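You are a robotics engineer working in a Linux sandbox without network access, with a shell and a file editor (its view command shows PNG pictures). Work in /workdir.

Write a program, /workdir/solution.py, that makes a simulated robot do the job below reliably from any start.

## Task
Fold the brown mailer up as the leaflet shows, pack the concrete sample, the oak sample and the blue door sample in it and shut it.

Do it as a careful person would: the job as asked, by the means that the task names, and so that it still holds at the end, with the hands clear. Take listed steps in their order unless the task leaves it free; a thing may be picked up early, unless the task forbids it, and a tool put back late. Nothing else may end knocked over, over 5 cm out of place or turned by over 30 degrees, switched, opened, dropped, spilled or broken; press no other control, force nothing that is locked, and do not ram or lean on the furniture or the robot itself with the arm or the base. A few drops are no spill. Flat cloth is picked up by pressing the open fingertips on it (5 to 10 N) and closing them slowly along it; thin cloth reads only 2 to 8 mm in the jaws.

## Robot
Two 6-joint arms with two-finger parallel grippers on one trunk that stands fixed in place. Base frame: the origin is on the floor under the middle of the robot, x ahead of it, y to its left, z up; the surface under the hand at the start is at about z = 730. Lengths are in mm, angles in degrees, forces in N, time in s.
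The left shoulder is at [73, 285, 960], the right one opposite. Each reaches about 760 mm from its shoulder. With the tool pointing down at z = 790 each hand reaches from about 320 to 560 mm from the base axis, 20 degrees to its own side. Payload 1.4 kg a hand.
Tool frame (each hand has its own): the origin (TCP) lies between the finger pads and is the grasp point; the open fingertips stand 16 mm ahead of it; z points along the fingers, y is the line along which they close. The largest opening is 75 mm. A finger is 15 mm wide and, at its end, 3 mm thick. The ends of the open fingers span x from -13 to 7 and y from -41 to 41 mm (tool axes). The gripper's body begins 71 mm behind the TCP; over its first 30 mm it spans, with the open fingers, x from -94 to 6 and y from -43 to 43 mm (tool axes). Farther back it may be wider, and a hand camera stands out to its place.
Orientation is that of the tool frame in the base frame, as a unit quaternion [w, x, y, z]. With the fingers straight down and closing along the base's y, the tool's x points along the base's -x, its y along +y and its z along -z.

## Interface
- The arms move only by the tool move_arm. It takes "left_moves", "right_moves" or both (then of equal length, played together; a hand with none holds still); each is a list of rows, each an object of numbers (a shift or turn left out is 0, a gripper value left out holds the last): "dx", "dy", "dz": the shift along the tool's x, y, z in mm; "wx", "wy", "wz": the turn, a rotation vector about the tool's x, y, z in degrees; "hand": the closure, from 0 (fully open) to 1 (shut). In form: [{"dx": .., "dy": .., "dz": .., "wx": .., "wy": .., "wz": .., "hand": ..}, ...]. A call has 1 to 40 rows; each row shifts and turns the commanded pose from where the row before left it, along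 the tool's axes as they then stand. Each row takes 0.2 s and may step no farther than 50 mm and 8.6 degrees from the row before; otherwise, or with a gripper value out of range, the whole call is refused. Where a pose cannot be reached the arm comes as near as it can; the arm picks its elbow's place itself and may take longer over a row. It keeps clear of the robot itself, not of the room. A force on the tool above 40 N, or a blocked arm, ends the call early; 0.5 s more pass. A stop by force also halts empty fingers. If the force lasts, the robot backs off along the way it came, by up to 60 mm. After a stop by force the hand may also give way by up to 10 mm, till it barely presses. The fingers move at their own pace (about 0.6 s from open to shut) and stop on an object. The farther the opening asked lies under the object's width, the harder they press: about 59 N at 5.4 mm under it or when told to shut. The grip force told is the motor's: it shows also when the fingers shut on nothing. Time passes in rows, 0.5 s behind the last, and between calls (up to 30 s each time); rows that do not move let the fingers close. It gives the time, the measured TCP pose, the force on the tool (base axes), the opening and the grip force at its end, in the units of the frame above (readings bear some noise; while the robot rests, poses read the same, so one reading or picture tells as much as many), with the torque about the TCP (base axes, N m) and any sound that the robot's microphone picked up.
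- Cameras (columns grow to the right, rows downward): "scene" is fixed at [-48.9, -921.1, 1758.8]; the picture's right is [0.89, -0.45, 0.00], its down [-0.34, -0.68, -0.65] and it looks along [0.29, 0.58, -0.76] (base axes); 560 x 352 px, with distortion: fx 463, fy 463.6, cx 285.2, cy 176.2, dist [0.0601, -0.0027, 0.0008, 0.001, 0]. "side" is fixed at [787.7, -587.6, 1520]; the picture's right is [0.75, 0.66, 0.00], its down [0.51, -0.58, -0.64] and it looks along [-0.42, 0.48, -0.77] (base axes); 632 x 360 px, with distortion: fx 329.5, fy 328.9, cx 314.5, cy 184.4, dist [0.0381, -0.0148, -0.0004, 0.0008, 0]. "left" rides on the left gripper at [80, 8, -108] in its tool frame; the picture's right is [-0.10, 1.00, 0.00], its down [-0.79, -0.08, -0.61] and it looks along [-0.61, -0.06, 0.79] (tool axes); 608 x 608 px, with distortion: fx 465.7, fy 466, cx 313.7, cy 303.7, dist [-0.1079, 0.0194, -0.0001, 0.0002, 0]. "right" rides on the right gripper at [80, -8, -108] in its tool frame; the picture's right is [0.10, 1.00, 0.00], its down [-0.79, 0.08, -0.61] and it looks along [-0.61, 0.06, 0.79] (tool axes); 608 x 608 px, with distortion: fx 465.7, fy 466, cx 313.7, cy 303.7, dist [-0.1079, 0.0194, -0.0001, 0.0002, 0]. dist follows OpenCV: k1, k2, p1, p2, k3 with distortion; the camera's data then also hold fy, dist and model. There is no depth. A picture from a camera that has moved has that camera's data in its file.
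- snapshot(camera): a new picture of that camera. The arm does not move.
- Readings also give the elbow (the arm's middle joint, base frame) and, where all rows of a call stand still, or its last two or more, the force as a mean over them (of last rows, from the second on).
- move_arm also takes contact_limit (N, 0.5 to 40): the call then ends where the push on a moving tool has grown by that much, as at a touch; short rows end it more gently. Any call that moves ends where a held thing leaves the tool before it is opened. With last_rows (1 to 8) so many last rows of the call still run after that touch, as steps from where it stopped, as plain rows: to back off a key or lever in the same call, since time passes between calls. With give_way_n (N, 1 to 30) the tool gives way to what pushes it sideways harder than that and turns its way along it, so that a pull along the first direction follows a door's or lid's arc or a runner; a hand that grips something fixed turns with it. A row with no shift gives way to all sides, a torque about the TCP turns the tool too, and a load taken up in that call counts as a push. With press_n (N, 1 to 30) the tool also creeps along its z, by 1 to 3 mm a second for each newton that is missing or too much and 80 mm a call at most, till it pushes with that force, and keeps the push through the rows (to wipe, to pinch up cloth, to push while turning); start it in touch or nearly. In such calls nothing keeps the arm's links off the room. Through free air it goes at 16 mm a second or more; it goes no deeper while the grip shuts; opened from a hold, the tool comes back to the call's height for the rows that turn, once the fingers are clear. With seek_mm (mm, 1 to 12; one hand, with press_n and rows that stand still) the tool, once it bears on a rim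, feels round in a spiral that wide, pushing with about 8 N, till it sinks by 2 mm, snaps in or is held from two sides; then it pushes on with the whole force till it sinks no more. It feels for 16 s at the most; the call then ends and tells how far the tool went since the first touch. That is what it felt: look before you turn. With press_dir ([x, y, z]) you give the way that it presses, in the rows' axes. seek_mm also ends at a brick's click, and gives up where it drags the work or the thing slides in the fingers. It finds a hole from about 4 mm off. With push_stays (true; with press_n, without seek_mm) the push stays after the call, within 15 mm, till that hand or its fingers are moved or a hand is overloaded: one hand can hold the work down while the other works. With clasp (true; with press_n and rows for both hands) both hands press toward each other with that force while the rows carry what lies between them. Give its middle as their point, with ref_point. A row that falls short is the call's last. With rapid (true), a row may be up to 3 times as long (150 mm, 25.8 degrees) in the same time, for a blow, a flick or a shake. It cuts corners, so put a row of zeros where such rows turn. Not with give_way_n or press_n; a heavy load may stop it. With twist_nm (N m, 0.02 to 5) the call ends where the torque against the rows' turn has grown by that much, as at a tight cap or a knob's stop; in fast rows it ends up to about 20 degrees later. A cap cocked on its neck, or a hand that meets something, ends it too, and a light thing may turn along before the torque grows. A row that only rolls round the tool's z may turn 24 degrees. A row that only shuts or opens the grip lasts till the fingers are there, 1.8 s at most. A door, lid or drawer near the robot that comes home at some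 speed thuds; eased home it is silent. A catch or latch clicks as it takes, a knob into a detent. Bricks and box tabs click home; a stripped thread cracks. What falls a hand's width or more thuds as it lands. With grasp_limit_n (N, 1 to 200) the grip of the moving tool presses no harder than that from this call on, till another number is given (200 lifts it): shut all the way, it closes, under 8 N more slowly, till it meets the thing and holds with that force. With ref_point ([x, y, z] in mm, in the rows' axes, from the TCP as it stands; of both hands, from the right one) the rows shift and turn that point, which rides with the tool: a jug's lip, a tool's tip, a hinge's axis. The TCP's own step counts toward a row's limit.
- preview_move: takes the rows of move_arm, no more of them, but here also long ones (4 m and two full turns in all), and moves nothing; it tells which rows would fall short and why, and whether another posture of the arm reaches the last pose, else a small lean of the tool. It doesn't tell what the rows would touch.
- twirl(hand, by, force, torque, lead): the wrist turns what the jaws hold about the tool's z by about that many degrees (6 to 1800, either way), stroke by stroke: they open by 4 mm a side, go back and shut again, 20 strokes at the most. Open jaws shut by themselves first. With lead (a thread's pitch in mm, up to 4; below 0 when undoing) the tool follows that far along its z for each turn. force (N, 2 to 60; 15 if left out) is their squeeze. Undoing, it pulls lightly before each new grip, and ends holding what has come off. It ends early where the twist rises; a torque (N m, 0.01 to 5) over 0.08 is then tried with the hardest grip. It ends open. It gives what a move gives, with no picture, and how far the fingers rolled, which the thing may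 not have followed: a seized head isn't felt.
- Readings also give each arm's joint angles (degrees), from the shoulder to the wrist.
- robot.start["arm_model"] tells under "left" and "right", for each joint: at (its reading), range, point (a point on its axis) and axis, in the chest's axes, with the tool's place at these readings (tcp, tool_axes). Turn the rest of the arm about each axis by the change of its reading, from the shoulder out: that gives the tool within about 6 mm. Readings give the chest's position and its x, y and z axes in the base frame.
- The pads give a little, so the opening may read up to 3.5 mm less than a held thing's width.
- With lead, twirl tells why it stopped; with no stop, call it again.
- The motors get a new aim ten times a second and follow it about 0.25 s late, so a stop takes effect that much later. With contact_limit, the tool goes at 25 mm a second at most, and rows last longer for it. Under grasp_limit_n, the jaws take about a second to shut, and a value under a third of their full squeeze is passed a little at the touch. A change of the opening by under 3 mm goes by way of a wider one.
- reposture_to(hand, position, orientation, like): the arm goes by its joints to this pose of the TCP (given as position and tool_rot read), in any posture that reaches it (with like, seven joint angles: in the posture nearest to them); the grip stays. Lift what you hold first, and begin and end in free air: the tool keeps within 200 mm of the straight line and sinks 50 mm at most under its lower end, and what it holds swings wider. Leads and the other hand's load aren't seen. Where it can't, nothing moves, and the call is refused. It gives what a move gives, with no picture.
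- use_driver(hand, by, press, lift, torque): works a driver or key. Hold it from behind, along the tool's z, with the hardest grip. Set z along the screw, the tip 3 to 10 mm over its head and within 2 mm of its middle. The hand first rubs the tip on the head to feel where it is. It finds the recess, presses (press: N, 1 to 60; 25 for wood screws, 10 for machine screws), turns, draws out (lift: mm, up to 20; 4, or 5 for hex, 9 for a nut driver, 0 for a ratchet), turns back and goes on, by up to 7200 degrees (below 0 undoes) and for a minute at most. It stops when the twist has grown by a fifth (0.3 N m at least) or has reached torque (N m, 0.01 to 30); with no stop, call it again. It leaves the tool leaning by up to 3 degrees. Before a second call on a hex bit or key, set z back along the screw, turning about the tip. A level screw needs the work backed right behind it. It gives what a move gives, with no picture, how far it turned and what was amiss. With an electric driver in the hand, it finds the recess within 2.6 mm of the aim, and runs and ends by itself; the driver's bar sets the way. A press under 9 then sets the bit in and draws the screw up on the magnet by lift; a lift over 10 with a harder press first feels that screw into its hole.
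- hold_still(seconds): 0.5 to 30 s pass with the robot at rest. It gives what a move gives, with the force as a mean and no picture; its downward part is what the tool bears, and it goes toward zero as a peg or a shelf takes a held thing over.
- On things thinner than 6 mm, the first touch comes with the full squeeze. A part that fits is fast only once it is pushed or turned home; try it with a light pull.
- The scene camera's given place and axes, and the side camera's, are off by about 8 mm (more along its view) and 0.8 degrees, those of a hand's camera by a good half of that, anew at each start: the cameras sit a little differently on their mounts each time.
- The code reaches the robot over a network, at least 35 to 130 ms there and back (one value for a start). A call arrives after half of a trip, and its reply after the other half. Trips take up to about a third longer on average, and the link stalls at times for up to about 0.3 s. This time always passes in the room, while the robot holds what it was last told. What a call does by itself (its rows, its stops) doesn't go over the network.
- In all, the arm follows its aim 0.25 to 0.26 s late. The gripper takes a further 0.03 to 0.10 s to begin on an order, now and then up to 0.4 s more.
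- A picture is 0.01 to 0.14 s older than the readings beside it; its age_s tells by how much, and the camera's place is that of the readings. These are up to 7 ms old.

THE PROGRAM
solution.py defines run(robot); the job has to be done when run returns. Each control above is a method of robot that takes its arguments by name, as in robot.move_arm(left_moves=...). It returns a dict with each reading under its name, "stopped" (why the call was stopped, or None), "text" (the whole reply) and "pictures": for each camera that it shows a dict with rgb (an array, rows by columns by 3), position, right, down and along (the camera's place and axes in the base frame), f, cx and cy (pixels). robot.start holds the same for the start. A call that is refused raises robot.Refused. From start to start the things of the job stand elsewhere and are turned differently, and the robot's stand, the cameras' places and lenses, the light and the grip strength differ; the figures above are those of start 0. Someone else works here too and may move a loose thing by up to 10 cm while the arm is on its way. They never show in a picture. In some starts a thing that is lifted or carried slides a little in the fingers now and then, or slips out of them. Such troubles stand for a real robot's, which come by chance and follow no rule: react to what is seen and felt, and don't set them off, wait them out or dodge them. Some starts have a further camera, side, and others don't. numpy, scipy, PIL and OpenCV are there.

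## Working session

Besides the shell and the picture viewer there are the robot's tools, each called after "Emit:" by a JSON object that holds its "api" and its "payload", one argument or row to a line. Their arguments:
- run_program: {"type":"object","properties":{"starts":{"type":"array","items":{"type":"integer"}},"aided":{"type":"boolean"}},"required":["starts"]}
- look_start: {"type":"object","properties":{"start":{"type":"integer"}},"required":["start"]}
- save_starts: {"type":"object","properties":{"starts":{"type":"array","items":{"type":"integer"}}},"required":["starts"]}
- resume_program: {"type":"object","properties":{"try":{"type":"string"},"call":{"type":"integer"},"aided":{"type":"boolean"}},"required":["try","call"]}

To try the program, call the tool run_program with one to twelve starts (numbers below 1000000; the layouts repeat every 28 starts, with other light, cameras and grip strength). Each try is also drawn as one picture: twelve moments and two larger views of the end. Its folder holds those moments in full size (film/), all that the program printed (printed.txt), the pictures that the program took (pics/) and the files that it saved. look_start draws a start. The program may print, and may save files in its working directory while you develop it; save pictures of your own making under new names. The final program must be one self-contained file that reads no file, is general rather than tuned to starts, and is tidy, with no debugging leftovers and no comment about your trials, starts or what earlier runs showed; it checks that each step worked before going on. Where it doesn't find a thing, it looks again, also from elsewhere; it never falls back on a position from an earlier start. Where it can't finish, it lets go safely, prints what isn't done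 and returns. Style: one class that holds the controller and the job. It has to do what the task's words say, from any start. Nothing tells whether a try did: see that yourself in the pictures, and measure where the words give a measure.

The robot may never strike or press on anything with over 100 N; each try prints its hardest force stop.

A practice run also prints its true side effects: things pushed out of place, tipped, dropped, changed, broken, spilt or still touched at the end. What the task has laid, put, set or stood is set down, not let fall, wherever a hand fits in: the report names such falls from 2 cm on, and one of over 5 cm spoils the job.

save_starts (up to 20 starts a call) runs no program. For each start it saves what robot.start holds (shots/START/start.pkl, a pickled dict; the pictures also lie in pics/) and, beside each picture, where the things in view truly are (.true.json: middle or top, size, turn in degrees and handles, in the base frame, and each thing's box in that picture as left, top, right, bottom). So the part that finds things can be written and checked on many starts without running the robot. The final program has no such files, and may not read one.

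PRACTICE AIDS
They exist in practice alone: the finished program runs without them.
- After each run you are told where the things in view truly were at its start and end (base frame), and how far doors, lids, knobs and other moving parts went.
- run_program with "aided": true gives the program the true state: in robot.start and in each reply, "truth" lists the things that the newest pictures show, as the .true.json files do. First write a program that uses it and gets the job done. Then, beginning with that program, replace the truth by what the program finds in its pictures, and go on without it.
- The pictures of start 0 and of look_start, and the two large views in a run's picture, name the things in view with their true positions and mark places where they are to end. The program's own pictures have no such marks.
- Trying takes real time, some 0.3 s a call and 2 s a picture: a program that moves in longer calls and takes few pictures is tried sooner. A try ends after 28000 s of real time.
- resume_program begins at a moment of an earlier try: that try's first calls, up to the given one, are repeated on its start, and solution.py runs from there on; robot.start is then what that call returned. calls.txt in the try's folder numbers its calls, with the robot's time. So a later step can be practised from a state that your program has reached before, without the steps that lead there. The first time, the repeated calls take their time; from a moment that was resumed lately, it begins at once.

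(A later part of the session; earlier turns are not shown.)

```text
truly, parts that move: brown mailer front wall turns from 90 (shut) to 0 (open) degrees: 0 at the start, 0 to 144.2 on the way, 86.4 at the end; brown mailer right front ear turns from 90 (shut) to 0 (open) degrees: -0 at the start, -20.9 to 150.3 on the way, 89.5 at the end; brown mailer left front ear turns from 90 (shut) to 0 (open) degrees: -0 at the start, -20.9 to 145.4 on the way, 89.5 at the end; brown mailer right outer wall turns from 90 (shut) to 0 (open) degrees: -0 at the start, -0.1 to 90.3 on the way, 89.7 at the end; brown mailer right wall top turns from 90 (shut) to 0 (open) degrees: 0 at the start, -0.1 to 95 on the way, 82.4 at the end; brown mailer right inner wall turns from 90 (shut) to 0 (open) degrees: 0 at the start, 0 to 110.7 on the way, 97 at the end; brown mailer right back ear turns from 90 (shut) to 0 (open) degrees: 0 at the start, -1.2 to 153.7 on the way, 89.6 at the end; brown mailer right lid wing turns from 90 (shut) to 0 (open) degrees: 0 at the start, 0 to 171.9 on the way, 91.3 at the end
The mailer is folded, packed and shut.

start 115: the program ran to its end; ended at 1048 s after 596 calls; force stops 0; side effects: none; picture: runs/075_start115/film.png
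truly, at the start (base frame, mm): brown mailer middle [388.0, -143.0, 731.0], turned -88.0 degrees; concrete sample middle [453.0, 296.0, 738.0], turned 178.0 degrees; brown mailer inside top [392.0, -142.0, 733.0], turned -88.0 degrees; oak sample middle [617.0, 293.0, 738.0], turned -176.0 degrees; blue door sample middle [530.0, 110.0, 738.0], turned -57.0 degrees; brown mailer front wall middle [290.0, -145.0, 731.0], turned to 0.0 degrees (shut 90.0, open 0.0); brown mailer left front ear middle [287.0, -18.0, 731.0], turned to -0.0 degrees (shut 90.0, open 0.0); brown mailer left outer wall middle [383.0, -3.0, 731.0], turned to 0.0 degrees (shut 90.0, open 0.0); brown mailer left wall top middle [382.0, 37.0, 731.0], turned to 0.0 degrees (shut 90.0, open 0.0); soap pump flange middle [370.0, 525.0, 760.0], turned -90.0 degrees; spout bush middle [350.0, 425.0, 747.0], turned -90.0 degrees; brown mailer back wall middle [486.0, -140.0, 731.0], turned to -0.0 degrees (shut 90.0, open 0.0); brown mailer left inner wall middle [381.0, 77.0, 731.0], turned to 0.0 degrees (shut 90.0, open 0.0); brown mailer left back ear middle [480.0, -12.0, 731.0], turned to 0.0 degrees (shut 90.0, open 0.0); soap pump middle [440.0, 525.0, 778.0], turned -90.0 degrees; brown mailer right front ear middle [295.0, -273.0, 731.0], turned to -0.0 degrees (shut 90.0, open 0.0)
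truly, at the end (base frame, mm): brown mailer middle [393.0, -43.0, 731.0], turned -90.0 degrees; concrete sample middle [379.0, -103.0, 741.0], turned 88.0 degrees; brown mailer inside top [397.0, -43.0, 733.0], turned -90.0 degrees; oak sample middle [389.0, 16.0, 741.0], turned 85.0 degrees; blue door sample middle [386.0, -43.0, 741.0], turned -89.0 degrees; brown mailer left wall top middle [392.0, 57.0, 805.0], turned to 81.9 degrees (shut 90.0, open 0.0); brown mailer left front ear middle [356.0, 57.0, 769.0], turned to 89.5 degrees (shut 90.0, open 0.0); brown mailer right wall top middle [394.0, -143.0, 805.0], turned to 83.6 degrees (shut 90.0, open 0.0); brown mailer left lid wing middle [394.0, 49.0, 775.0], turned to 91.3 degrees (shut 90.0, open 0.0); brown mailer left outer wall middle [392.0, 61.0, 768.0], turned to 89.7 degrees (shut 90.0, open 0.0); brown mailer left inner wall middle [392.0, 54.0, 769.0], turned to 97.5 degrees (shut 90.0, open 0.0); brown mailer lid middle [393.0, -43.0, 802.0], turned to 91.2 degrees (shut 90.0, open 0.0); brown mailer right front ear middle [357.0, -143.0, 769.0], turned to 89.5 degrees (shut 90.0, open 0.0); brown mailer left back ear middle [426.0, 57.0, 766.0], turned to 89.6 degrees (shut 90.0, open 0.0); brown mailer front wall middle [329.0, -43.0, 768.0], turned to 85.7 degrees (shut 90.0, open 0.0); brown mailer right outer wall middle [394.0, -146.0, 768.0], turned to 89.7 degrees (shut 90.0, open 0.0)
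truly, parts that move: brown mailer front wall turns from 90 (shut) to 0 (open) degrees: 0 at the start, -0.1 to 146 on the way, 85.7 at the end; brown mailer left front ear turns from 90 (shut) to 0 (open) degrees: -0 at the start, -26 to 147.6 on the way, 89.5 at the end; brown mailer left outer wall turns from 90 (shut) to 0 (open) degrees: 0 at the start, -0.2 to 90.3 on the way, 89.7 at the end; brown mailer left wall top turns from 90 (shut) to 0 (open) degrees: 0 at the start, -0.9 to 97.2 on the way, 81.9 at the end; brown mailer back wall turns from 90 (shut) to 0 (open) degrees: -0 at the start, -0 to 91.1 on the way, 91 at the end; brown mailer left inner wall turns from 90 (shut) to 0 (open) degrees: 0 at the start, 0 to 111.5 on the way, 97.5 at the end; brown mailer left back ear turns from 90 (shut) to 0 (open) degrees: 0 at the start, -3.8 to 154.1 on the way, 89.6 at the end; brown mailer right front ear turns from 90 (shut) to 0 (open) degrees: -0 at the start, -26 to 150.8 on the way, 89.5 at the end
The mailer is folded, packed and shut.

start 116: the program ran to its end; ended at 1073 s after 600 calls; force stops 2, the hardest at 40 N; side effects: none; picture: runs/075_start116/film.png
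truly, at the start (base frame, mm): brown mailer middle [307.0, -159.0, 731.0], turned -109.0 degrees; concrete sample middle [397.0, 180.0, 738.0], turned 155.0 degrees; brown mailer inside top [311.0, -161.0, 733.0], turned -109.0 degrees; oak sample middle [273.0, 120.0, 738.0], turned 178.0 degrees; blue door sample middle [256.0, 253.0, 738.0], turned -64.0 degrees; brown mailer left outer wall middle [352.0, -27.0, 731.0], turned to 0.0 degrees (shut 90.0, open 0.0); brown mailer front wall middle [214.0, -128.0, 731.0], turned to 0.0 degrees (shut 90.0, open 0.0); brown mailer back wall middle [400.0, -191.0, 731.0], turned to -0.0 degrees (shut 90.0, open 0.0); brown mailer left front ear middle [256.0, -7.0, 731.0], turned to -0.0 degrees (shut 90.0, open 0.0); brown mailer left back ear middle [439.0, -70.0, 731.0], turned to 0.0 degrees (shut 90.0, open 0.0); brown mailer left wall top middle [365.0, 11.0, 731.0], turned to 0.0 degrees (shut 90.0, open 0.0); brown mailer left inner wall middle [377.0, 48.0, 731.0], turned to 0.0 degrees (shut 90.0, open 0.0); brown mailer right outer wall middle [262.0, -292.0, 731.0], turned to -0.0 degrees (shut 90.0, open 0.0); brown mailer right front ear middle [174.0, -249.0, 731.0], turned to -0.0 degrees (shut 90.0, open 0.0); brown mailer right back ear middle [357.0, -311.0, 731.0], turned to 0.0 degrees (shut 90.0, open 0.0); brown mailer lid middle [491.0, -222.0, 731.0], turned to -0.0 degrees (shut 90.0, open 0.0)
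truly, at the end (base frame, mm): brown mailer middle [397.0, -41.0, 731.0], turned -91.0 degrees; concrete sample middle [396.0, -100.0, 741.0], turned 92.0 degrees; brown mailer inside top [401.0, -41.0, 733.0], turned -91.0 degrees; oak sample middle [395.0, 20.0, 741.0], turned -96.0 degrees; blue door sample middle [395.0, -41.0, 741.0], turned -92.0 degrees; brown mailer left wall top middle [398.0, 60.0, 805.0], turned to 82.7 degrees (shut 90.0, open 0.0); brown mailer left front ear middle [362.0, 60.0, 768.0], turned to 89.5 degrees (shut 90.0, open 0.0); brown mailer left lid wing middle [399.0, 50.0, 775.0], turned to 91.9 degrees (shut 90.0, open 0.0); brown mailer right wall top middle [396.0, -141.0, 805.0], turned to 83.4 degrees (shut 90.0, open 0.0); brown mailer left outer wall middle [398.0, 63.0, 768.0], turned to 89.7 degrees (shut 90.0, open 0.0); brown mailer left inner wall middle [398.0, 56.0, 769.0], turned to 96.6 degrees (shut 90.0, open 0.0); brown mailer lid middle [397.0, -41.0, 802.0], turned to 91.2 degrees (shut 90.0, open 0.0); brown mailer left back ear middle [431.0, 59.0, 766.0], turned to 89.6 degrees (shut 90.0, open 0.0); brown mailer right front ear middle [360.0, -140.0, 768.0], turned to 89.5 degrees (shut 90.0, open 0.0); brown mailer front wall middle [333.0, -40.0, 768.0], turned to 86.1 degrees (shut 90.0, open 0.0); brown mailer tuck flap middle [338.0, -40.0, 767.0], turned to 88.4 degrees (shut 90.0, open 0.0)
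truly, parts that move: brown mailer left outer wall turns from 90 (shut) to 0 (open) degrees: 0 at the start, -0.1 to 90.4 on the way, 89.7 at the end; brown mailer front wall turns from 90 (shut) to 0 (open) degrees: 0 at the start, 0 to 147 on the way, 86.1 at the end; brown mailer back wall turns from 90 (shut) to 0 (open) degrees: -0 at the start, -0 to 91.1 on the way, 91 at the end; brown mailer left front ear turns from 90 (shut) to 0 (open) degrees: -0 at the start, -27.9 to 147.1 on the way, 89.5 at the end; brown mailer left back ear turns from 90 (shut) to 0 (open) degrees: 0 at the start, -3.7 to 156.7 on the way, 89.6 at the end; brown mailer left wall top turns from 90 (shut) to 0 (open) degrees: 0 at the start, -0.9 to 97.3 on the way, 82.7 at the end; brown mailer left inner wall turns from 90 (shut) to 0 (open) degrees: 0 at the start, 0 to 111.1 on the way, 96.6 at the end; brown mailer right outer wall turns from 90 (shut) to 0 (open) degrees: -0 at the start, -0.1 to 90.3 on the way, 89.6 at the end
While I tried to move the mailer: stopped in row 20 (left hand): the force on the tool passed its limit at 40 N (the readings are from after the stop); the commanded pose is now the measured one
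While I tried to move the mailer: stopped in row 26 (left hand): the force on the tool passed its limit at 40 N (the readings are from after the stop); the commanded pose is now the measured one
The mailer is folded, packed and shut.

start 117: the program ran to its end; ended at 1189 s after 658 calls; force stops 0; side effects: none; picture: runs/075_start117/film.png
truly, at the start (base frame, mm): brown mailer middle [262.0, -132.0, 731.0], turned -101.0 degrees; concrete sample middle [279.0, 171.0, 738.0], turned -28.0 degrees; brown mailer inside top [266.0, -132.0, 733.0], turned -101.0 degrees; oak sample middle [193.0, 134.0, 738.0], turned -168.0 degrees; blue door sample middle [443.0, 108.0, 738.0], turned -116.0 degrees; brown mailer back wall middle [358.0, -150.0, 731.0], turned to -0.0 degrees (shut 90.0, open 0.0); brown mailer lid middle [453.0, -167.0, 731.0], turned to -0.0 degrees (shut 90.0, open 0.0); brown mailer left inner wall middle [302.0, 84.0, 731.0], turned to 0.0 degrees (shut 90.0, open 0.0); brown mailer left back ear middle [380.0, -24.0, 731.0], turned to 0.0 degrees (shut 90.0, open 0.0); brown mailer right back ear middle [333.0, -275.0, 731.0], turned to 0.0 degrees (shut 90.0, open 0.0); brown mailer left wall top middle [295.0, 45.0, 731.0], turned to 0.0 degrees (shut 90.0, open 0.0); brown mailer left lid wing middle [475.0, -50.0, 731.0], turned to 0.0 degrees (shut 90.0, open 0.0); brown mailer right lid wing middle [431.0, -285.0, 731.0], turned to 0.0 degrees (shut 90.0, open 0.0); brown mailer left outer wall middle [287.0, 6.0, 731.0], turned to 0.0 degrees (shut 90.0, open 0.0); brown mailer right outer wall middle [236.0, -269.0, 731.0], turned to 0.0 degrees (shut 90.0, open 0.0); soap nozzle middle [361.0,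 361.0, 742.0], turned 80.0 degrees
truly, at the end (base frame, mm): brown mailer middle [392.0, -40.0, 731.0], turned -91.0 degrees; concrete sample middle [391.0, -100.0, 741.0], turned -86.0 degrees; brown mailer inside top [396.0, -40.0, 733.0], turned -91.0 degrees; oak sample middle [389.0, 20.0, 741.0], turned -95.0 degrees; blue door sample middle [392.0, -41.0, 741.0], turned -91.0 degrees; brown mailer left wall top middle [393.0, 60.0, 805.0], turned to 81.9 degrees (shut 90.0, open 0.0); brown mailer left front ear middle [357.0, 60.0, 768.0], turned to 89.5 degrees (shut 90.0, open 0.0); brown mailer left lid wing middle [394.0, 52.0, 775.0], turned to 89.2 degrees (shut 90.0, open 0.0); brown mailer left outer wall middle [393.0, 63.0, 768.0], turned to 89.7 degrees (shut 90.0, open 0.0); brown mailer left inner wall middle [393.0, 56.0, 769.0], turned to 97.4 degrees (shut 90.0, open 0.0); brown mailer right wall top middle [391.0, -140.0, 805.0], turned to 86.2 degrees (shut 90.0, open 0.0); brown mailer lid middle [392.0, -40.0, 802.0], turned to 91.2 degrees (shut 90.0, open 0.0); brown mailer left back ear middle [426.0, 60.0, 766.0], turned to 89.6 degrees (shut 90.0, open 0.0); brown mailer front wall middle [328.0, -40.0, 768.0], turned to 86.2 degrees (shut 90.0, open 0.0); brown mailer right front ear middle [355.0, -140.0, 768.0], turned to 89.5 degrees (shut 90.0, open 0.0); brown mailer tuck flap middle [333.0, -40.0, 767.0], turned to 88.4 degrees (shut 90.0, open 0.0)
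truly, parts that move: brown mailer back wall turns from 90 (shut) to 0 (open) degrees: -0 at the start, -0 to 91.1 on the way, 91 at the end; brown mailer lid turns from 90 (shut) to 0 (open) degrees: -0 at the start, -20.2 to 91.2 on the way, 91.2 at the end; brown mailer left inner wall turns from 90 (shut) to 0 (open) degrees: 0 at the start, 0 to 112 on the way, 97.4 at the end; brown mailer left back ear turns from 90 (shut) to 0 (open) degrees: 0 at the start, -2 to 154 on the way, 89.6 at the end; brown mailer right back ear turns from 90 (shut) to 0 (open) degrees: 0 at the start, -1.3 to 154.4 on the way, 89.6 at the end; brown mailer left wall top turns from 90 (shut) to 0 (open) degrees: 0 at the start, -0.8 to 97.2 on the way, 81.9 at the end; brown mailer left lid wing turns from 90 (shut) to 0 (open) degrees: 0 at the start, 0 to 169.2 on the way, 89.2 at the end; brown mailer right lid wing turns from 90 (shut) to 0 (open) degrees: 0 at the start, 0 to 172 on the way, 91.9 at the end
While I tried to pack the samples: a pose was out of reach
While I tried to pack the samples: a pose was out of reach
The mailer is folded, packed and shut.

start 118: the program ran to its end; ended at 1034 s after 605 calls; force stops 0; side effects: none; picture: runs/075_start118/film.png
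truly, at the start (base frame, mm): brown mailer middle [425.0, -40.0, 731.0], turned -154.0 degrees; concrete sample middle [386.0, 170.0, 738.0], turned -98.0 degrees; brown mailer inside top [426.0, -44.0, 733.0], turned -154.0 degrees; oak sample middle [492.0, 190.0, 738.0], turned -113.0 degrees; blue door sample middle [433.0, 324.0, 738.0], turned -47.0 degrees; brown mailer right front ear middle [267.0, -9.0, 731.0], turned to -0.0 degrees (shut 90.0, open 0.0); brown mailer right outer wall middle [299.0, -102.0, 731.0], turned to -0.0 degrees (shut 90.0, open 0.0); brown mailer right wall top middle [263.0, -119.0, 731.0], turned to 0.0 degrees (shut 90.0, open 0.0); brown mailer right inner wall middle [228.0, -136.0, 731.0], turned to 0.0 degrees (shut 90.0, open 0.0); brown mailer front wall middle [382.0, 48.0, 731.0], turned to 0.0 degrees (shut 90.0, open 0.0); brown mailer right back ear middle [352.0, -183.0, 731.0], turned to 0.0 degrees (shut 90.0, open 0.0); brown mailer back wall middle [468.0, -128.0, 731.0], turned to -0.0 degrees (shut 90.0, open 0.0); brown mailer left front ear middle [497.0, 103.0, 731.0], turned to -0.0 degrees (shut 90.0, open 0.0); spout bush middle [250.0, 425.0, 747.0], turned -90.0 degrees; brown mailer right lid wing middle [403.0, -267.0, 731.0], turned to 0.0 degrees (shut 90.0, open 0.0); brown mailer left outer wall middle [550.0, 21.0, 731.0], turned to 0.0 degrees (shut 90.0, open 0.0)
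truly, at the end (base frame, mm): brown mailer middle [395.0, -38.0, 731.0], turned -91.0 degrees; concrete sample middle [390.0, -98.0, 741.0], turned -88.0 degrees; brown mailer inside top [399.0, -38.0, 733.0], turned -91.0 degrees; oak sample middle [396.0, 22.0, 741.0], turned -95.0 degrees; blue door sample middle [391.0, -39.0, 741.0], turned -92.0 degrees; brown mailer left wall top middle [397.0, 62.0, 805.0], turned to 82.6 degrees (shut 90.0, open 0.0); brown mailer left front ear middle [361.0, 63.0, 768.0], turned to 89.5 degrees (shut 90.0, open 0.0); brown mailer left lid wing middle [398.0, 53.0, 775.0], turned to 91.2 degrees (shut 90.0, open 0.0); brown mailer left outer wall middle [397.0, 65.0, 768.0], turned to 89.7 degrees (shut 90.0, open 0.0); brown mailer left inner wall middle [397.0, 58.0, 769.0], turned to 96.8 degrees (shut 90.0, open 0.0); brown mailer right wall top middle [393.0, -138.0, 805.0], turned to 83.7 degrees (shut 90.0, open 0.0); brown mailer lid middle [395.0, -38.0, 802.0], turned to 91.2 degrees (shut 90.0, open 0.0); brown mailer left back ear middle [430.0, 61.0, 766.0], turned to 89.6 degrees (shut 90.0, open 0.0); brown mailer front wall middle [331.0, -37.0, 768.0], turned to 86.5 degrees (shut 90.0, open 0.0); brown mailer tuck flap middle [336.0, -37.0, 767.0], turned to 88.4 degrees (shut 90.0, open 0.0); brown mailer right front ear middle [357.0, -137.0, 768.0], turned to 89.5 degrees (shut 90.0, open 0.0)
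truly, parts that move: brown mailer right front ear turns from 90 (shut) to 0 (open) degrees: -0 at the start, -24.8 to 149.8 on the way, 89.5 at the end; brown mailer right outer wall turns from 90 (shut) to 0 (open) degrees: -0 at the start, -0.1 to 90.3 on the way, 89.6 at the end; brown mailer right wall top turns from 90 (shut) to 0 (open) degrees: 0 at the start, -0.1 to 96.5 on the way, 83.7 at the end; brown mailer right inner wall turns from 90 (shut) to 0 (open) degrees: 0 at the start, -0.1 to 111 on the way, 95.7 at the end; brown mailer front wall turns from 90 (shut) to 0 (open) degrees: 0 at the start, 0 to 145.6 on the way, 86.5 at the end; brown mailer right back ear turns from 90 (shut) to 0 (open) degrees: 0 at the start, -1.2 to 154.3 on the way, 89.6 at the end; brown mailer back wall turns from 90 (shut) to 0 (open) degrees: -0 at the start, -0 to 91.1 on the way, 91 at the end; brown mailer left front ear turns from 90 (shut) to 0 (open) degrees: -0 at the start, -24.8 to 145.4 on the way, 89.5 at the end
While I tried to pack the samples: the fingers missed the concrete sample
The mailer is folded, packed and shut.

start 119: the program ran to its end; ended at 1220 s after 686 calls; force stops 1, the hardest at 40 N; side effects: none; picture: runs/075_start119/film.png
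truly, at the start (base frame, mm): brown mailer middle [437.0, -193.0, 731.0], turned -83.0 degrees; concrete sample middle [428.0, 236.0, 738.0], turned 26.0 degrees; brown mailer inside top [441.0, -193.0, 733.0], turned -83.0 degrees; oak sample middle [634.0, 52.0, 738.0], turned 16.0 degrees; blue door sample middle [624.0, 214.0, 738.0], turned -116.0 degrees; brown mailer front wall middle [340.0, -205.0, 731.0], turned to 0.0 degrees (shut 90.0, open 0.0); brown mailer left front ear middle [326.0, -79.0, 731.0], turned to -0.0 degrees (shut 90.0, open 0.0); brown mailer left outer wall middle [420.0, -54.0, 731.0], turned to 0.0 degrees (shut 90.0, open 0.0); brown mailer right front ear middle [357.0, -332.0, 731.0], turned to -0.0 degrees (shut 90.0, open 0.0); brown mailer left wall top middle [415.0, -15.0, 731.0], turned to 0.0 degrees (shut 90.0, open 0.0); brown mailer right outer wall middle [454.0, -332.0, 731.0], turned to -0.0 degrees (shut 90.0, open 0.0); brown mailer back wall middle [535.0, -181.0, 731.0], turned to -0.0 degrees (shut 90.0, open 0.0); brown mailer left inner wall middle [410.0, 24.0, 731.0], turned to 0.0 degrees (shut 90.0, open 0.0); brown mailer left back ear middle [517.0, -55.0, 731.0], turned to 0.0 degrees (shut 90.0, open 0.0); brown mailer right wall top middle [459.0, -372.0, 731.0], turned to 0.0 degrees (shut 90.0, open 0.0); brown mailer right back ear middle [549.0, -308.0, 731.0], turned to 0.0 degrees (shut 90.0, open 0.0)
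truly, at the end (base frame, mm): brown mailer middle [397.0, -43.0, 731.0], turned -91.0 degrees; concrete sample middle [394.0, -102.0, 741.0], turned 89.0 degrees; brown mailer inside top [401.0, -43.0, 733.0], turned -91.0 degrees; oak sample middle [394.0, 18.0, 741.0], turned 84.0 degrees; brown mailer left wall top middle [398.0, 57.0, 805.0], turned to 82.2 degrees (shut 90.0, open 0.0); brown mailer left front ear middle [362.0, 57.0, 769.0], turned to 89.5 degrees (shut 90.0, open 0.0); brown mailer right wall top middle [396.0, -143.0, 805.0], turned to 84.7 degrees (shut 90.0, open 0.0); brown mailer left lid wing middle [399.0, 48.0, 775.0], turned to 91.0 degrees (shut 90.0, open 0.0); brown mailer left outer wall middle [398.0, 60.0, 768.0], turned to 89.7 degrees (shut 90.0, open 0.0); brown mailer left inner wall middle [398.0, 53.0, 769.0], turned to 97.2 degrees (shut 90.0, open 0.0); brown mailer right front ear middle [359.0, -143.0, 769.0], turned to 89.5 degrees (shut 90.0, open 0.0); brown mailer lid middle [397.0, -43.0, 802.0], turned to 91.2 degrees (shut 90.0, open 0.0); brown mailer left back ear middle [431.0, 57.0, 766.0], turned to 89.6 degrees (shut 90.0, open 0.0); brown mailer right outer wall middle [396.0, -147.0, 768.0], turned to 89.6 degrees (shut 90.0, open 0.0); brown mailer right lid wing middle [397.0, -134.0, 775.0], turned to 91.5 degrees (shut 90.0, open 0.0); brown mailer right inner wall middle [396.0, -139.0, 769.0], turned to 94.7 degrees (shut 90.0, open 0.0)
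truly, parts that move: brown mailer front wall turns from 90 (shut) to 0 (open) degrees: 0 at the start, -0.1 to 144.9 on the way, 85.9 at the end; brown mailer left front ear turns from 90 (shut) to 0 (open) degrees: -0 at the start, -23 to 144 on the way, 89.5 at the end; brown mailer left outer wall turns from 90 (shut) to 0 (open) degrees: 0 at the start, -0.4 to 90.3 on the way, 89.7 at the end; brown mailer right front ear turns from 90 (shut) to 0 (open) degrees: -0 at the start, -23 to 149.3 on the way, 89.5 at the end; brown mailer left wall top turns from 90 (shut) to 0 (open) degrees: 0 at the start, -0.8 to 98.5 on the way, 82.2 at the end; brown mailer right outer wall turns from 90 (shut) to 0 (open) degrees: -0 at the start, -1.3 to 90.4 on the way, 89.6 at the end; brown mailer back wall turns from 90 (shut) to 0 (open) degrees: -0 at the start, -0.1 to 91.1 on the way, 91 at the end; brown mailer left inner wall turns from 90 (shut) to 0 (open) degrees: 0 at the start, 0 to 111.6 on the way, 97.2 at the end
While I tried to move the samples out of the blank's way: the blue sample is not where it was
While I tried to move the mailer: stopped in row 9 (right hand): the force on the tool passed its limit at 40 N (the readings are from after the stop); the commanded pose is now the measured one
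While I tried to pack the samples: stopped in row 11 (left hand): the held thing left the tool; the commanded pose is now the measured one
The mailer is folded, packed and shut.

start 120: the program ran to its end; ended at 995 s after 574 calls; force stops 0; side effects: none; picture: runs/075_start120/film.png
truly, at the start (base frame, mm): brown mailer middle [473.0, -187.0, 731.0], turned -122.0 degrees; concrete sample middle [351.0, 5.0, 738.0], turned 77.0 degrees; brown mailer inside top [476.0, -189.0, 733.0], turned -122.0 degrees; oak sample middle [605.0, 169.0, 738.0], turned -105.0 degrees; blue door sample middle [443.0, 97.0, 738.0], turned 97.0 degrees; brown mailer front wall middle [390.0, -136.0, 731.0], turned to 0.0 degrees (shut 90.0, open 0.0); brown mailer right front ear middle [324.0, -245.0, 731.0], turned to -0.0 degrees (shut 90.0, open 0.0); brown mailer right outer wall middle [400.0, -306.0, 731.0], turned to -0.0 degrees (shut 90.0, open 0.0); soap pump flange middle [370.0, 425.0, 760.0], turned -90.0 degrees; brown mailer right wall top middle [379.0, -340.0, 731.0], turned to 0.0 degrees (shut 90.0, open 0.0); brown mailer left front ear middle [457.0, -27.0, 731.0], turned to -0.0 degrees (shut 90.0, open 0.0); soap pump middle [440.0, 425.0, 778.0], turned -90.0 degrees; spout bush middle [350.0, 325.0, 747.0], turned -90.0 degrees; brown mailer right inner wall middle [358.0, -373.0, 731.0], turned to 0.0 degrees (shut 90.0, open 0.0); brown mailer back wall middle [557.0, -238.0, 731.0], turned to -0.0 degrees (shut 90.0, open 0.0); brown mailer left outer wall middle [546.0, -67.0, 731.0], turned to 0.0 degrees (shut 90.0, open 0.0)
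truly, at the end (base frame, mm): brown mailer middle [393.0, -41.0, 731.0], turned -91.0 degrees; concrete sample middle [388.0, -103.0, 741.0], turned 91.0 degrees; brown mailer inside top [397.0, -41.0, 733.0], turned -91.0 degrees; oak sample middle [387.0, 19.0, 741.0], turned -94.0 degrees; blue door sample middle [387.0, -44.0, 741.0], turned 89.0 degrees; brown mailer left wall top middle [394.0, 59.0, 805.0], turned to 84.2 degrees (shut 90.0, open 0.0); brown mailer left front ear middle [357.0, 60.0, 769.0], turned to 89.5 degrees (shut 90.0, open 0.0); brown mailer right wall top middle [392.0, -141.0, 805.0], turned to 83.3 degrees (shut 90.0, open 0.0); brown mailer left lid wing middle [395.0, 51.0, 775.0], turned to 90.5 degrees (shut 90.0, open 0.0); brown mailer left outer wall middle [394.0, 63.0, 768.0], turned to 89.7 degrees (shut 90.0, open 0.0); brown mailer left inner wall middle [393.0, 56.0, 769.0], turned to 95.2 degrees (shut 90.0, open 0.0); brown mailer lid middle [393.0, -41.0, 802.0], turned to 91.2 degrees (shut 90.0, open 0.0); brown mailer left back ear middle [427.0, 59.0, 766.0], turned to 89.6 degrees (shut 90.0, open 0.0); brown mailer right front ear middle [355.0, -141.0, 769.0], turned to 89.5 degrees (shut 90.0, open 0.0); brown mailer front wall middle [328.0, -40.0, 768.0], turned to 86.0 degrees (shut 90.0, open 0.0); brown mailer tuck flap middle [334.0, -40.0, 767.0], turned to 88.4 degrees (shut 90.0, open 0.0)
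truly, parts that move: brown mailer front wall turns from 90 (shut) to 0 (open) degrees: 0 at the start, 0 to 147.6 on the way, 86 at the end; brown mailer right front ear turns from 90 (shut) to 0 (open) degrees: -0 at the start, -29.2 to 154.1 on the way, 89.5 at the end; brown mailer right outer wall turns from 90 (shut) to 0 (open) degrees: -0 at the start, -0.7 to 90.3 on the way, 89.6 at the end; brown mailer right wall top turns from 90 (shut) to 0 (open) degrees: 0 at the start, -0.1 to 99.1 on the way, 83.3 at the end; brown mailer left front ear turns from 90 (shut) to 0 (open) degrees: -0 at the start, -29.2 to 147.6 on the way, 89.5 at the end; brown mailer right inner wall turns from 90 (shut) to 0 (open) degrees: 0 at the start, 0 to 111.5 on the way, 96.1 at the end; brown mailer back wall turns from 90 (shut) to 0 (open) degrees: -0 at the start, -0 to 91.1 on the way, 91 at the end; brown mailer left outer wall turns from 90 (shut) to 0 (open) degrees: 0 at the start, -0.1 to 90.4 on the way, 89.7 at the end
The mailer is folded, packed and shut.

start 121: the program ran to its end; ended at 424 s after 258 calls; force stops 0; side effects: none; picture: runs/075_start121/film.png
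truly, at the start (base frame, mm): brown mailer middle [453.0, -313.0, 731.0], turned -128.0 degrees; concrete sample middle [411.0, 184.0, 738.0], turned -113.0 degrees; brown mailer inside top [456.0, -316.0, 733.0], turned -128.0 degrees; oak sample middle [325.0, 15.0, 738.0], turned -16.0 degrees; blue door sample middle [622.0, 63.0, 738.0], turned -163.0 degrees; soap pump flange middle [320.0, 425.0, 760.0], turned -90.0 degrees; soap pump middle [390.0, 425.0, 778.0], turned -90.0 degrees; swivel spout middle [509.0, 387.0, 842.0], turned 50.0 degrees; spout bush middle [300.0, 325.0, 747.0], turned -90.0 degrees; spout trim ring middle [370.0, 325.0, 736.0], turned -90.0 degrees; brown mailer front wall middle [376.0, -253.0, 731.0], turned to 0.0 degrees (shut 90.0, open 0.0); soap nozzle middle [461.0, 311.0, 742.0], turned 80.0 degrees; brown mailer right front ear middle [298.0, -354.0, 731.0], turned to -0.0 degrees (shut 90.0, open 0.0); brown mailer left front ear middle [456.0, -153.0, 731.0], turned to -0.0 degrees (shut 90.0, open 0.0); brown mailer right outer wall middle [366.0, -423.0, 731.0], turned to 0.0 degrees (shut 90.0, open 0.0); brown mailer left outer wall middle [540.0, -203.0, 731.0], turned to 0.0 degrees (shut 90.0, open 0.0)
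truly, at the end (base frame, mm): brown mailer middle [458.0, -274.0, 808.0], turned -158.0 degrees; concrete sample middle [355.0, 210.0, 738.0], turned -107.0 degrees; brown mailer inside top [457.0, -271.0, 811.0], turned -158.0 degrees; oak sample middle [551.0, 189.0, 738.0], turned 77.0 degrees; blue door sample middle [452.0, 210.0, 738.0], turned -103.0 degrees; brown mailer right back ear middle [321.0, -274.0, 856.0], turned to -1.2 degrees (shut 90.0, open 0.0); brown mailer right wall top middle [290.0, -340.0, 808.0], turned to 0.1 degrees (shut 90.0, open 0.0); brown mailer right inner wall middle [254.0, -354.0, 808.0], turned to 0.0 degrees (shut 90.0, open 0.0); brown mailer right outer wall middle [327.0, -325.0, 808.0], turned to -0.1 degrees (shut 90.0, open 0.0); brown mailer back wall middle [439.0, -226.0, 855.0], turned to 93.7 degrees (shut 90.0, open 0.0); brown mailer right lid wing middle [296.0, -190.0, 811.0], turned to 0.1 degrees (shut 90.0, open 0.0); brown mailer lid middle [408.0, -147.0, 812.0], turned to 12.2 degrees (shut 90.0, open 0.0); brown mailer right front ear middle [333.0, -304.0, 739.0], turned to -4.6 degrees (shut 90.0, open 0.0); spout bush middle [300.0, 325.0, 747.0], turned -90.0 degrees; brown mailer left back ear middle [558.0, -180.0, 856.0], turned to -1.2 degrees (shut 90.0, open 0.0); brown mailer front wall middle [451.0, -256.0, 741.0], turned to 93.4 degrees (shut 90.0, open 0.0)
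truly, parts that move: brown mailer front wall turns from 90 (shut) to 0 (open) degrees: 0 at the start, -0.1 to 145.9 on the way, 93.4 at the end; brown mailer right front ear turns from 90 (shut) to 0 (open) degrees: -0 at the start, -25.7 to 0.1 on the way, -4.6 at the end; brown mailer left front ear turns from 90 (shut) to 0 (open) degrees: -0 at the start, -25.7 to 0.1 on the way, -2.8 at the end; brown mailer right outer wall turns from 90 (shut) to 0 (open) degrees: 0 at the start, -0.1 to 0.2 on the way, -0.1 at the end; brown mailer left outer wall turns from 90 (shut) to 0 (open) degrees: 0 at the start, -0.1 to 0.2 on the way, -0.1 at the end; brown mailer right wall top turns from 90 (shut) to 0 (open) degrees: 0 at the start, -0.2 to 0.1 on the way, 0.1 at the end; brown mailer right inner wall turns from 90 (shut) to 0 (open) degrees: 0 at the start, -0.1 to 0 on the way, 0 at the end; brown mailer right back ear turns from 90 (shut) to 0 (open) degrees: 0 at the start, -1.2 to 0.3 on the way, -1.2 at the end
While I tried to fold the right back ear in: the mailer is not in sight, or not in the shape that it should have
Stopped: the mailer is not in sight, or not in the shape that it should have. Not done: folding the mailer, packing the samples, shutting the mailer.

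start 122: the program ran to its end; ended at 1122 s after 627 calls; force stops 0; side effects: none; picture: runs/075_start122/film.png
truly, at the start (base frame, mm): brown mailer middle [410.0, -211.0, 731.0], turned -44.0 degrees; concrete sample middle [250.0, 109.0, 738.0], turned -169.0 degrees; brown mailer inside top [413.0, -208.0, 733.0], turned -44.0 degrees; oak sample middle [262.0, 218.0, 738.0], turned 168.0 degrees; blue door sample middle [432.0, 133.0, 738.0], turned -149.0 degrees; brown mailer front wall middle [342.0, -281.0, 731.0], turned to 0.0 degrees (shut 90.0, open 0.0); brown mailer left outer wall middle [309.0, -114.0, 731.0], turned to 0.0 degrees (shut 90.0, open 0.0); brown mailer left front ear middle [251.0, -192.0, 731.0], turned to -0.0 degrees (shut 90.0, open 0.0); brown mailer left lid wing middle [459.0, 12.0, 731.0], turned to 0.0 degrees (shut 90.0, open 0.0); brown mailer left wall top middle [281.0, -86.0, 731.0], turned to 0.0 degrees (shut 90.0, open 0.0); brown mailer left back ear middle [385.0, -53.0, 731.0], turned to 0.0 degrees (shut 90.0, open 0.0); brown mailer left inner wall middle [253.0, -59.0, 731.0], turned to 0.0 degrees (shut 90.0, open 0.0); brown mailer back wall middle [478.0, -140.0, 731.0], turned to -0.0 degrees (shut 90.0, open 0.0); brown mailer right front ear middle [435.0, -369.0, 731.0], turned to -0.0 degrees (shut 90.0, open 0.0); brown mailer right outer wall middle [511.0, -308.0, 731.0], turned to 0.0 degrees (shut 90.0, open 0.0); soap nozzle middle [411.0, 361.0, 742.0], turned 80.0 degrees
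truly, at the end (base frame, mm): brown mailer middle [391.0, -39.0, 731.0], turned -90.0 degrees; concrete sample middle [388.0, -99.0, 741.0], turned -84.0 degrees; brown mailer inside top [395.0, -39.0, 733.0], turned -90.0 degrees; oak sample middle [386.0, 20.0, 741.0], turned -95.0 degrees; blue door sample middle [386.0, -40.0, 741.0], turned -91.0 degrees; brown mailer left wall top middle [391.0, 61.0, 805.0], turned to 82.5 degrees (shut 90.0, open 0.0); brown mailer left front ear middle [355.0, 62.0, 769.0], turned to 89.5 degrees (shut 90.0, open 0.0); brown mailer left lid wing middle [392.0, 53.0, 775.0], turned to 89.9 degrees (shut 90.0, open 0.0); brown mailer left outer wall middle [391.0, 65.0, 768.0], turned to 89.7 degrees (shut 90.0, open 0.0); brown mailer left inner wall middle [391.0, 58.0, 769.0], turned to 96.9 degrees (shut 90.0, open 0.0); brown mailer right wall top middle [390.0, -139.0, 805.0], turned to 82.7 degrees (shut 90.0, open 0.0); brown mailer lid middle [391.0, -39.0, 802.0], turned to 91.2 degrees (shut 90.0, open 0.0); brown mailer left back ear middle [424.0, 61.0, 766.0], turned to 89.6 degrees (shut 90.0, open 0.0); brown mailer right front ear middle [354.0, -139.0, 769.0], turned to 89.5 degrees (shut 90.0, open 0.0); brown mailer front wall middle [327.0, -38.0, 768.0], turned to 86.0 degrees (shut 90.0, open 0.0); brown mailer tuck flap middle [332.0, -38.0, 767.0], turned to 88.4 degrees (shut 90.0, open 0.0)
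truly, parts that move: brown mailer front wall turns from 90 (shut) to 0 (open) degrees: 0 at the start, 0 to 146.2 on the way, 86 at the end; brown mailer left outer wall turns from 90 (shut) to 0 (open) degrees: 0 at the start, -0.1 to 90.4 on the way, 89.7 at the end; brown mailer left front ear turns from 90 (shut) to 0 (open) degrees: -0 at the start, -26.4 to 150.6 on the way, 89.5 at the end; brown mailer left lid wing turns from 90 (shut) to 0 (open) degrees: 0 at the start, -0.1 to 170.6 on the way, 89.9 at the end; brown mailer left wall top turns from 90 (shut) to 0 (open) degrees: 0 at the start, -0.9 to 95.5 on the way, 82.5 at the end; brown mailer left back ear turns from 90 (shut) to 0 (open) degrees: 0 at the start, -3.8 to 155.2 on the way, 89.6 at the end; brown mailer left inner wall turns from 90 (shut) to 0 (open) degrees: 0 at the start, 0 to 111.6 on the way, 96.9 at the end; brown mailer back wall turns from 90 (shut) to 0 (open) degrees: -0 at the start, -0.1 to 91.1 on the way, 91 at the end
While I tried to pack the samples: the fingers missed the oak sample
The mailer is folded, packed and shut.

start 123: the program ran to its end; ended at 450 s after 223 calls; force stops 3, the hardest at 40 N; side effects: none; picture: runs/075_start123/film.png
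truly, at the start (base frame, mm): brown mailer middle [477.0, -145.0, 731.0], turned -116.0 degrees; concrete sample middle [398.0, 241.0, 738.0], turned -155.0 degrees; brown mailer inside top [480.0, -147.0, 733.0], turned -116.0 degrees; oak sample middle [566.0, 195.0, 738.0], turned 126.0 degrees; blue door sample middle [710.0, 123.0, 738.0], turned -139.0 degrees; brown mailer front wall middle [389.0, -101.0, 731.0], turned to 0.0 degrees (shut 90.0, open 0.0); soap pump flange middle [370.0, 425.0, 760.0], turned -90.0 degrees; brown mailer right front ear middle [334.0, -216.0, 731.0], turned to -0.0 degrees (shut 90.0, open 0.0); soap pump middle [440.0, 425.0, 778.0], turned -90.0 degrees; brown mailer left front ear middle [447.0, 12.0, 731.0], turned to -0.0 degrees (shut 90.0, open 0.0); spout bush middle [350.0, 325.0, 747.0], turned -90.0 degrees; brown mailer right outer wall middle [415.0, -270.0, 731.0], turned to 0.0 degrees (shut 90.0, open 0.0); swivel spout middle [559.0, 387.0, 842.0], turned 50.0 degrees; brown mailer right wall top middle [397.0, -306.0, 731.0], turned to 0.0 degrees (shut 90.0, open 0.0); spout trim ring middle [420.0, 325.0, 736.0], turned -90.0 degrees; brown mailer left outer wall middle [539.0, -20.0, 731.0], turned to 0.0 degrees (shut 90.0, open 0.0)
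truly, at the end (base frame, mm): brown mailer middle [477.0, -145.0, 731.0], turned -116.0 degrees; concrete sample middle [360.0, 206.0, 738.0], turned -107.0 degrees; brown mailer inside top [480.0, -147.0, 733.0], turned -116.0 degrees; oak sample middle [549.0, 186.0, 738.0], turned 78.0 degrees; blue door sample middle [735.0, 151.0, 738.0], turned -147.0 degrees; brown mailer right inner wall middle [379.0, -341.0, 731.0], turned to 0.0 degrees (shut 90.0, open 0.0); brown mailer right front ear middle [334.0, -216.0, 731.0], turned to -0.0 degrees (shut 90.0, open 0.0); brown mailer right wall top middle [397.0, -306.0, 731.0], turned to 0.0 degrees (shut 90.0, open 0.0); spout bush middle [350.0, 325.0, 747.0], turned -90.0 degrees; brown mailer right outer wall middle [415.0, -270.0, 731.0], turned to 0.0 degrees (shut 90.0, open 0.0); spout trim ring middle [420.0, 325.0, 736.0], turned -90.0 degrees; brown mailer left front ear middle [447.0, 12.0, 731.0], turned to -0.0 degrees (shut 90.0, open 0.0); brown mailer right back ear middle [507.0, -302.0, 731.0], turned to 0.0 degrees (shut 90.0, open 0.0); brown mailer front wall middle [389.0, -101.0, 731.0], turned to 0.0 degrees (shut 90.0, open 0.0); swivel spout middle [559.0, 387.0, 842.0], turned 50.0 degrees; soap pump flange middle [370.0, 425.0, 760.0], turned -90.0 degrees
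truly, parts that move: brown mailer front wall turns from 90 (shut) to 0 (open) degrees: 0 at the start, 0 to 0 on the way, 0 at the end; brown mailer right front ear turns from 90 (shut) to 0 (open) degrees: -0 at the start, -0 to -0 on the way, -0 at the end; brown mailer left front ear turns from 90 (shut) to 0 (open) degrees: -0 at the start, -0 to -0 on the way, -0 at the end; brown mailer right outer wall turns from 90 (shut) to 0 (open) degrees: 0 at the start, 0 to 0 on the way, 0 at the end; brown mailer right wall top turns from 90 (shut) to 0 (open) degrees: 0 at the start, 0 to 0 on the way, 0 at the end; brown mailer left outer wall turns from 90 (shut) to 0 (open) degrees: 0 at the start, 0 to 0 on the way, 0 at the end; brown mailer right inner wall turns from 90 (shut) to 0 (open) degrees: 0 at the start, 0 to 0 on the way, 0 at the end; brown mailer back wall turns from 90 (shut) to 0 (open) degrees: -0 at the start, -0 to -0 on the way, -0 at the end
While I tried to move the samples out of the blank's way: stopped in row 4 (left hand): the force on the tool passed its limit at 40 N (the readings are from after the stop); the commanded pose is now the measured one
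While I tried to move the samples out of the blank's way: stopped in row 4 (left hand): the force on the tool passed its limit at 40 N (the readings are from after the stop); the commanded pose is now the measured one
While I tried to move the samples out of the blank's way: stopped in row 4 (left hand): the force on the tool passed its limit at 40 N (the readings are from after the stop); the commanded pose is now the measured one
Stopped: I could not move the samples out of the blank's way. Not done: folding the mailer, packing the samples, shutting the mailer.
```

View /workdir/runs/075_start121/film.png

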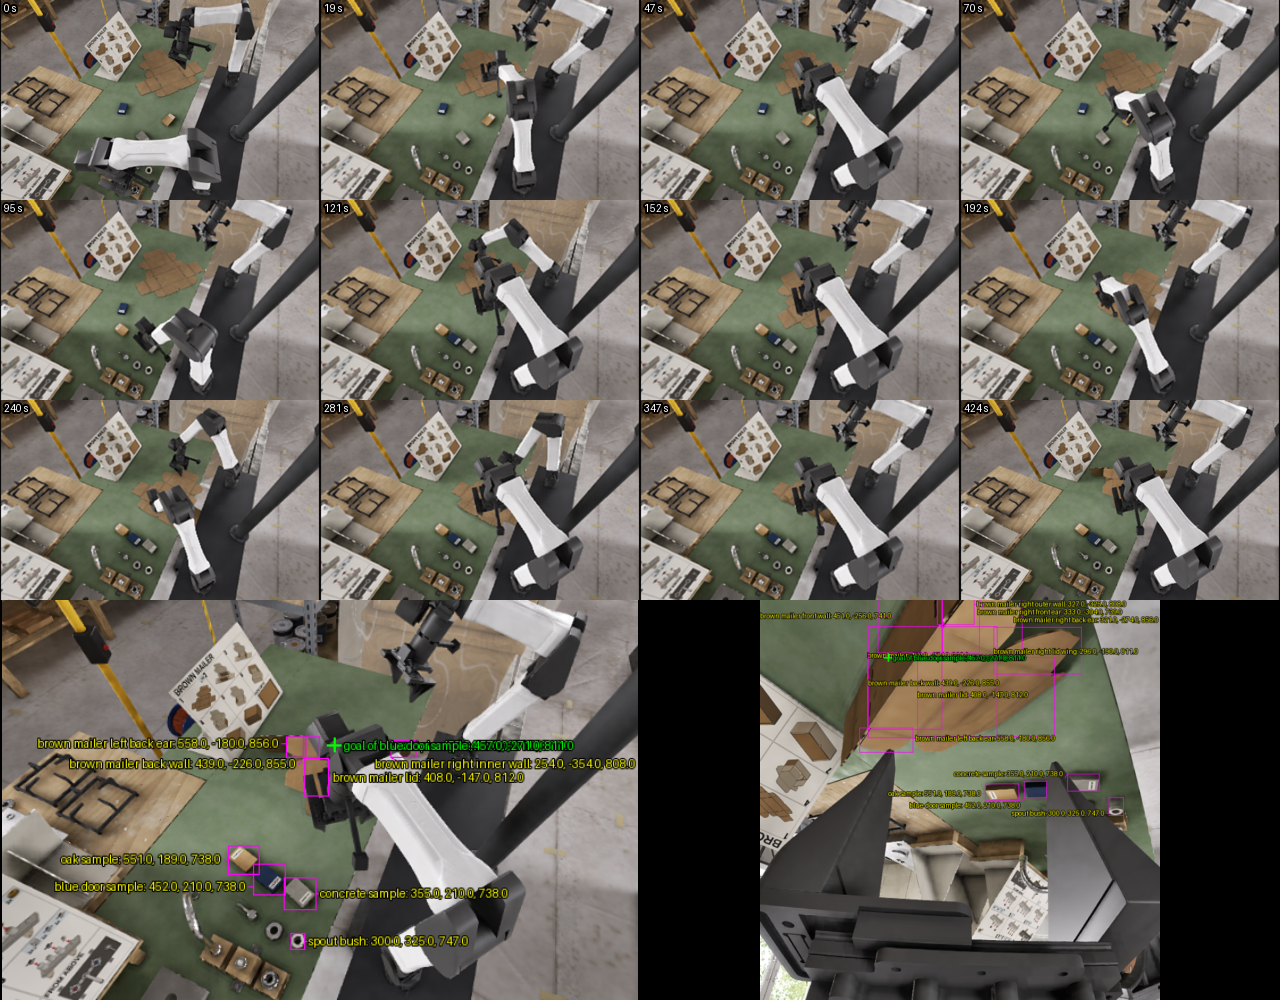

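View /workdir/runs/075_start123/film.png

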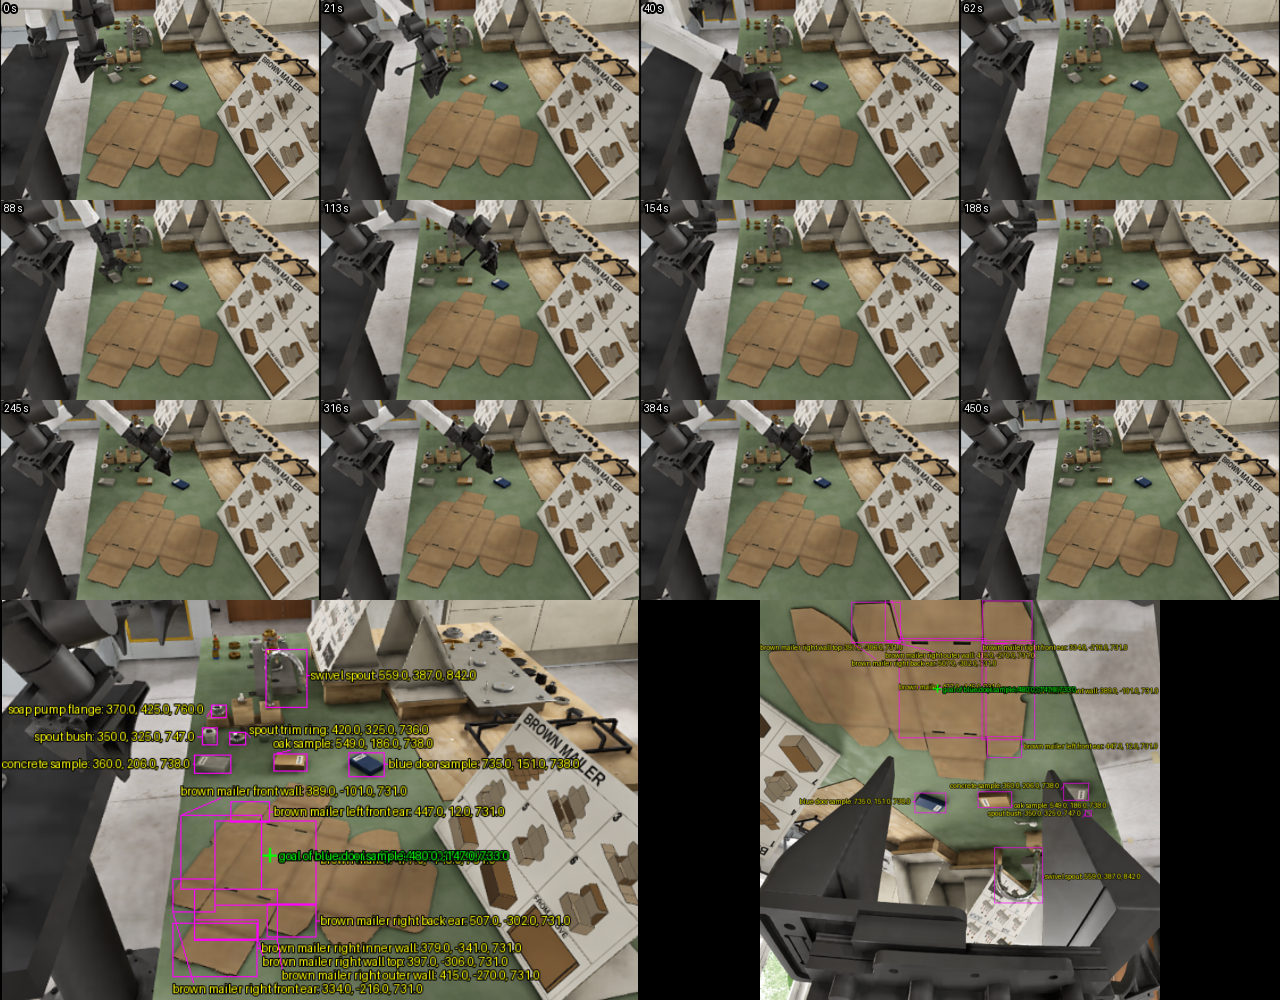

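```bash
cd /workdir/runs; ls 075_start121 075_start121/film; ls 075_start121/pics | tail -24 | tr '\n' ' '; sed -n '205,240p' 075_start121/calls.txt | cut -c1-170; ls 075_start119/pics | grep png | tail -50 | tr '\n' ' '
```

```text
075_start121:
calls.txt
film
film.png
pics
printed.txt
solution.py

075_start121/film:
00_0s.png
01_19s.png
02_47s.png
03_70s.png
04_95s.png
05_121s.png
06_152s.png
07_192s.png
08_240s.png
09_281s.png
10_347s.png
11_424s.png
287_left.json 287_left.png 288_right.json 288_right.png 289_left.json 289_left.png 290_right.json 290_right.png 291_left.json 291_left.png 292_right.json 292_right.png 293_left.json 293_left.png 294_right.json 294_right.png 295_left.json 295_left.png 296_right.json 296_right.png 297_left.json 297_left.png 298_right.json 298_right.png 205 335.1 s hold_still
206 337.7 s move_arm
207 340.3 s move_arm
208 342.9 s move_arm
209 343.7 s reposture_to
210 346.9 s move_arm
211 347.7 s reposture_to
212 347.8 s snapshot
213 347.9 s snapshot
214 351.1 s move_arm
215 352.6 s move_arm
216 353.7 s move_arm
217 357.1 s move_arm
218 358.3 s move_arm
219 360.0 s move_arm
220 363.0 s move_arm
221 363.8 s reposture_to
222 363.9 s snapshot
223 364.0 s snapshot
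224 367.4 s move_arm
225 370.0 s move_arm
226 372.8 s move_arm
227 373.8 s move_arm
228 375.6 s move_arm
229 384.3 s move_arm
230 389.8 s hold_still
231 393.9 s move_arm
232 396.2 s move_arm
233 398.9 s move_arm
234 399.6 s reposture_to
235 403.0 s move_arm
236 403.8 s reposture_to
237 403.9 s snapshot
238 404.0 s snapshot
239 409.2 s move_arm
240 410.6 s move_arm
439_left.png 440_right.png 455_left.png 456_right.png 468_right.png 500_left.png 501_right.png 506_left.png 538_left.png 539_right.png 549_left.png 550_right.png 551_right.png 553_left.png 555_left.png 557_left.png 559_left.png 561_left.png 573_left.png 574_right.png 576_left.png 587_left.png 588_right.png 596_left.png 597_right.png 599_left.png 610_left.png 611_right.png 612_right.png 614_left.png 616_left.png 618_left.png 620_left.png 628_left.png 629_right.png 631_left.png 643_left.png 644_right.png 663_left.png 664_right.png 684_left.png 685_right.png 694_left.png 695_right.png 712_left.png 713_right.png 735_left.png 736_right.png 745_left.png 746_right.png 
```

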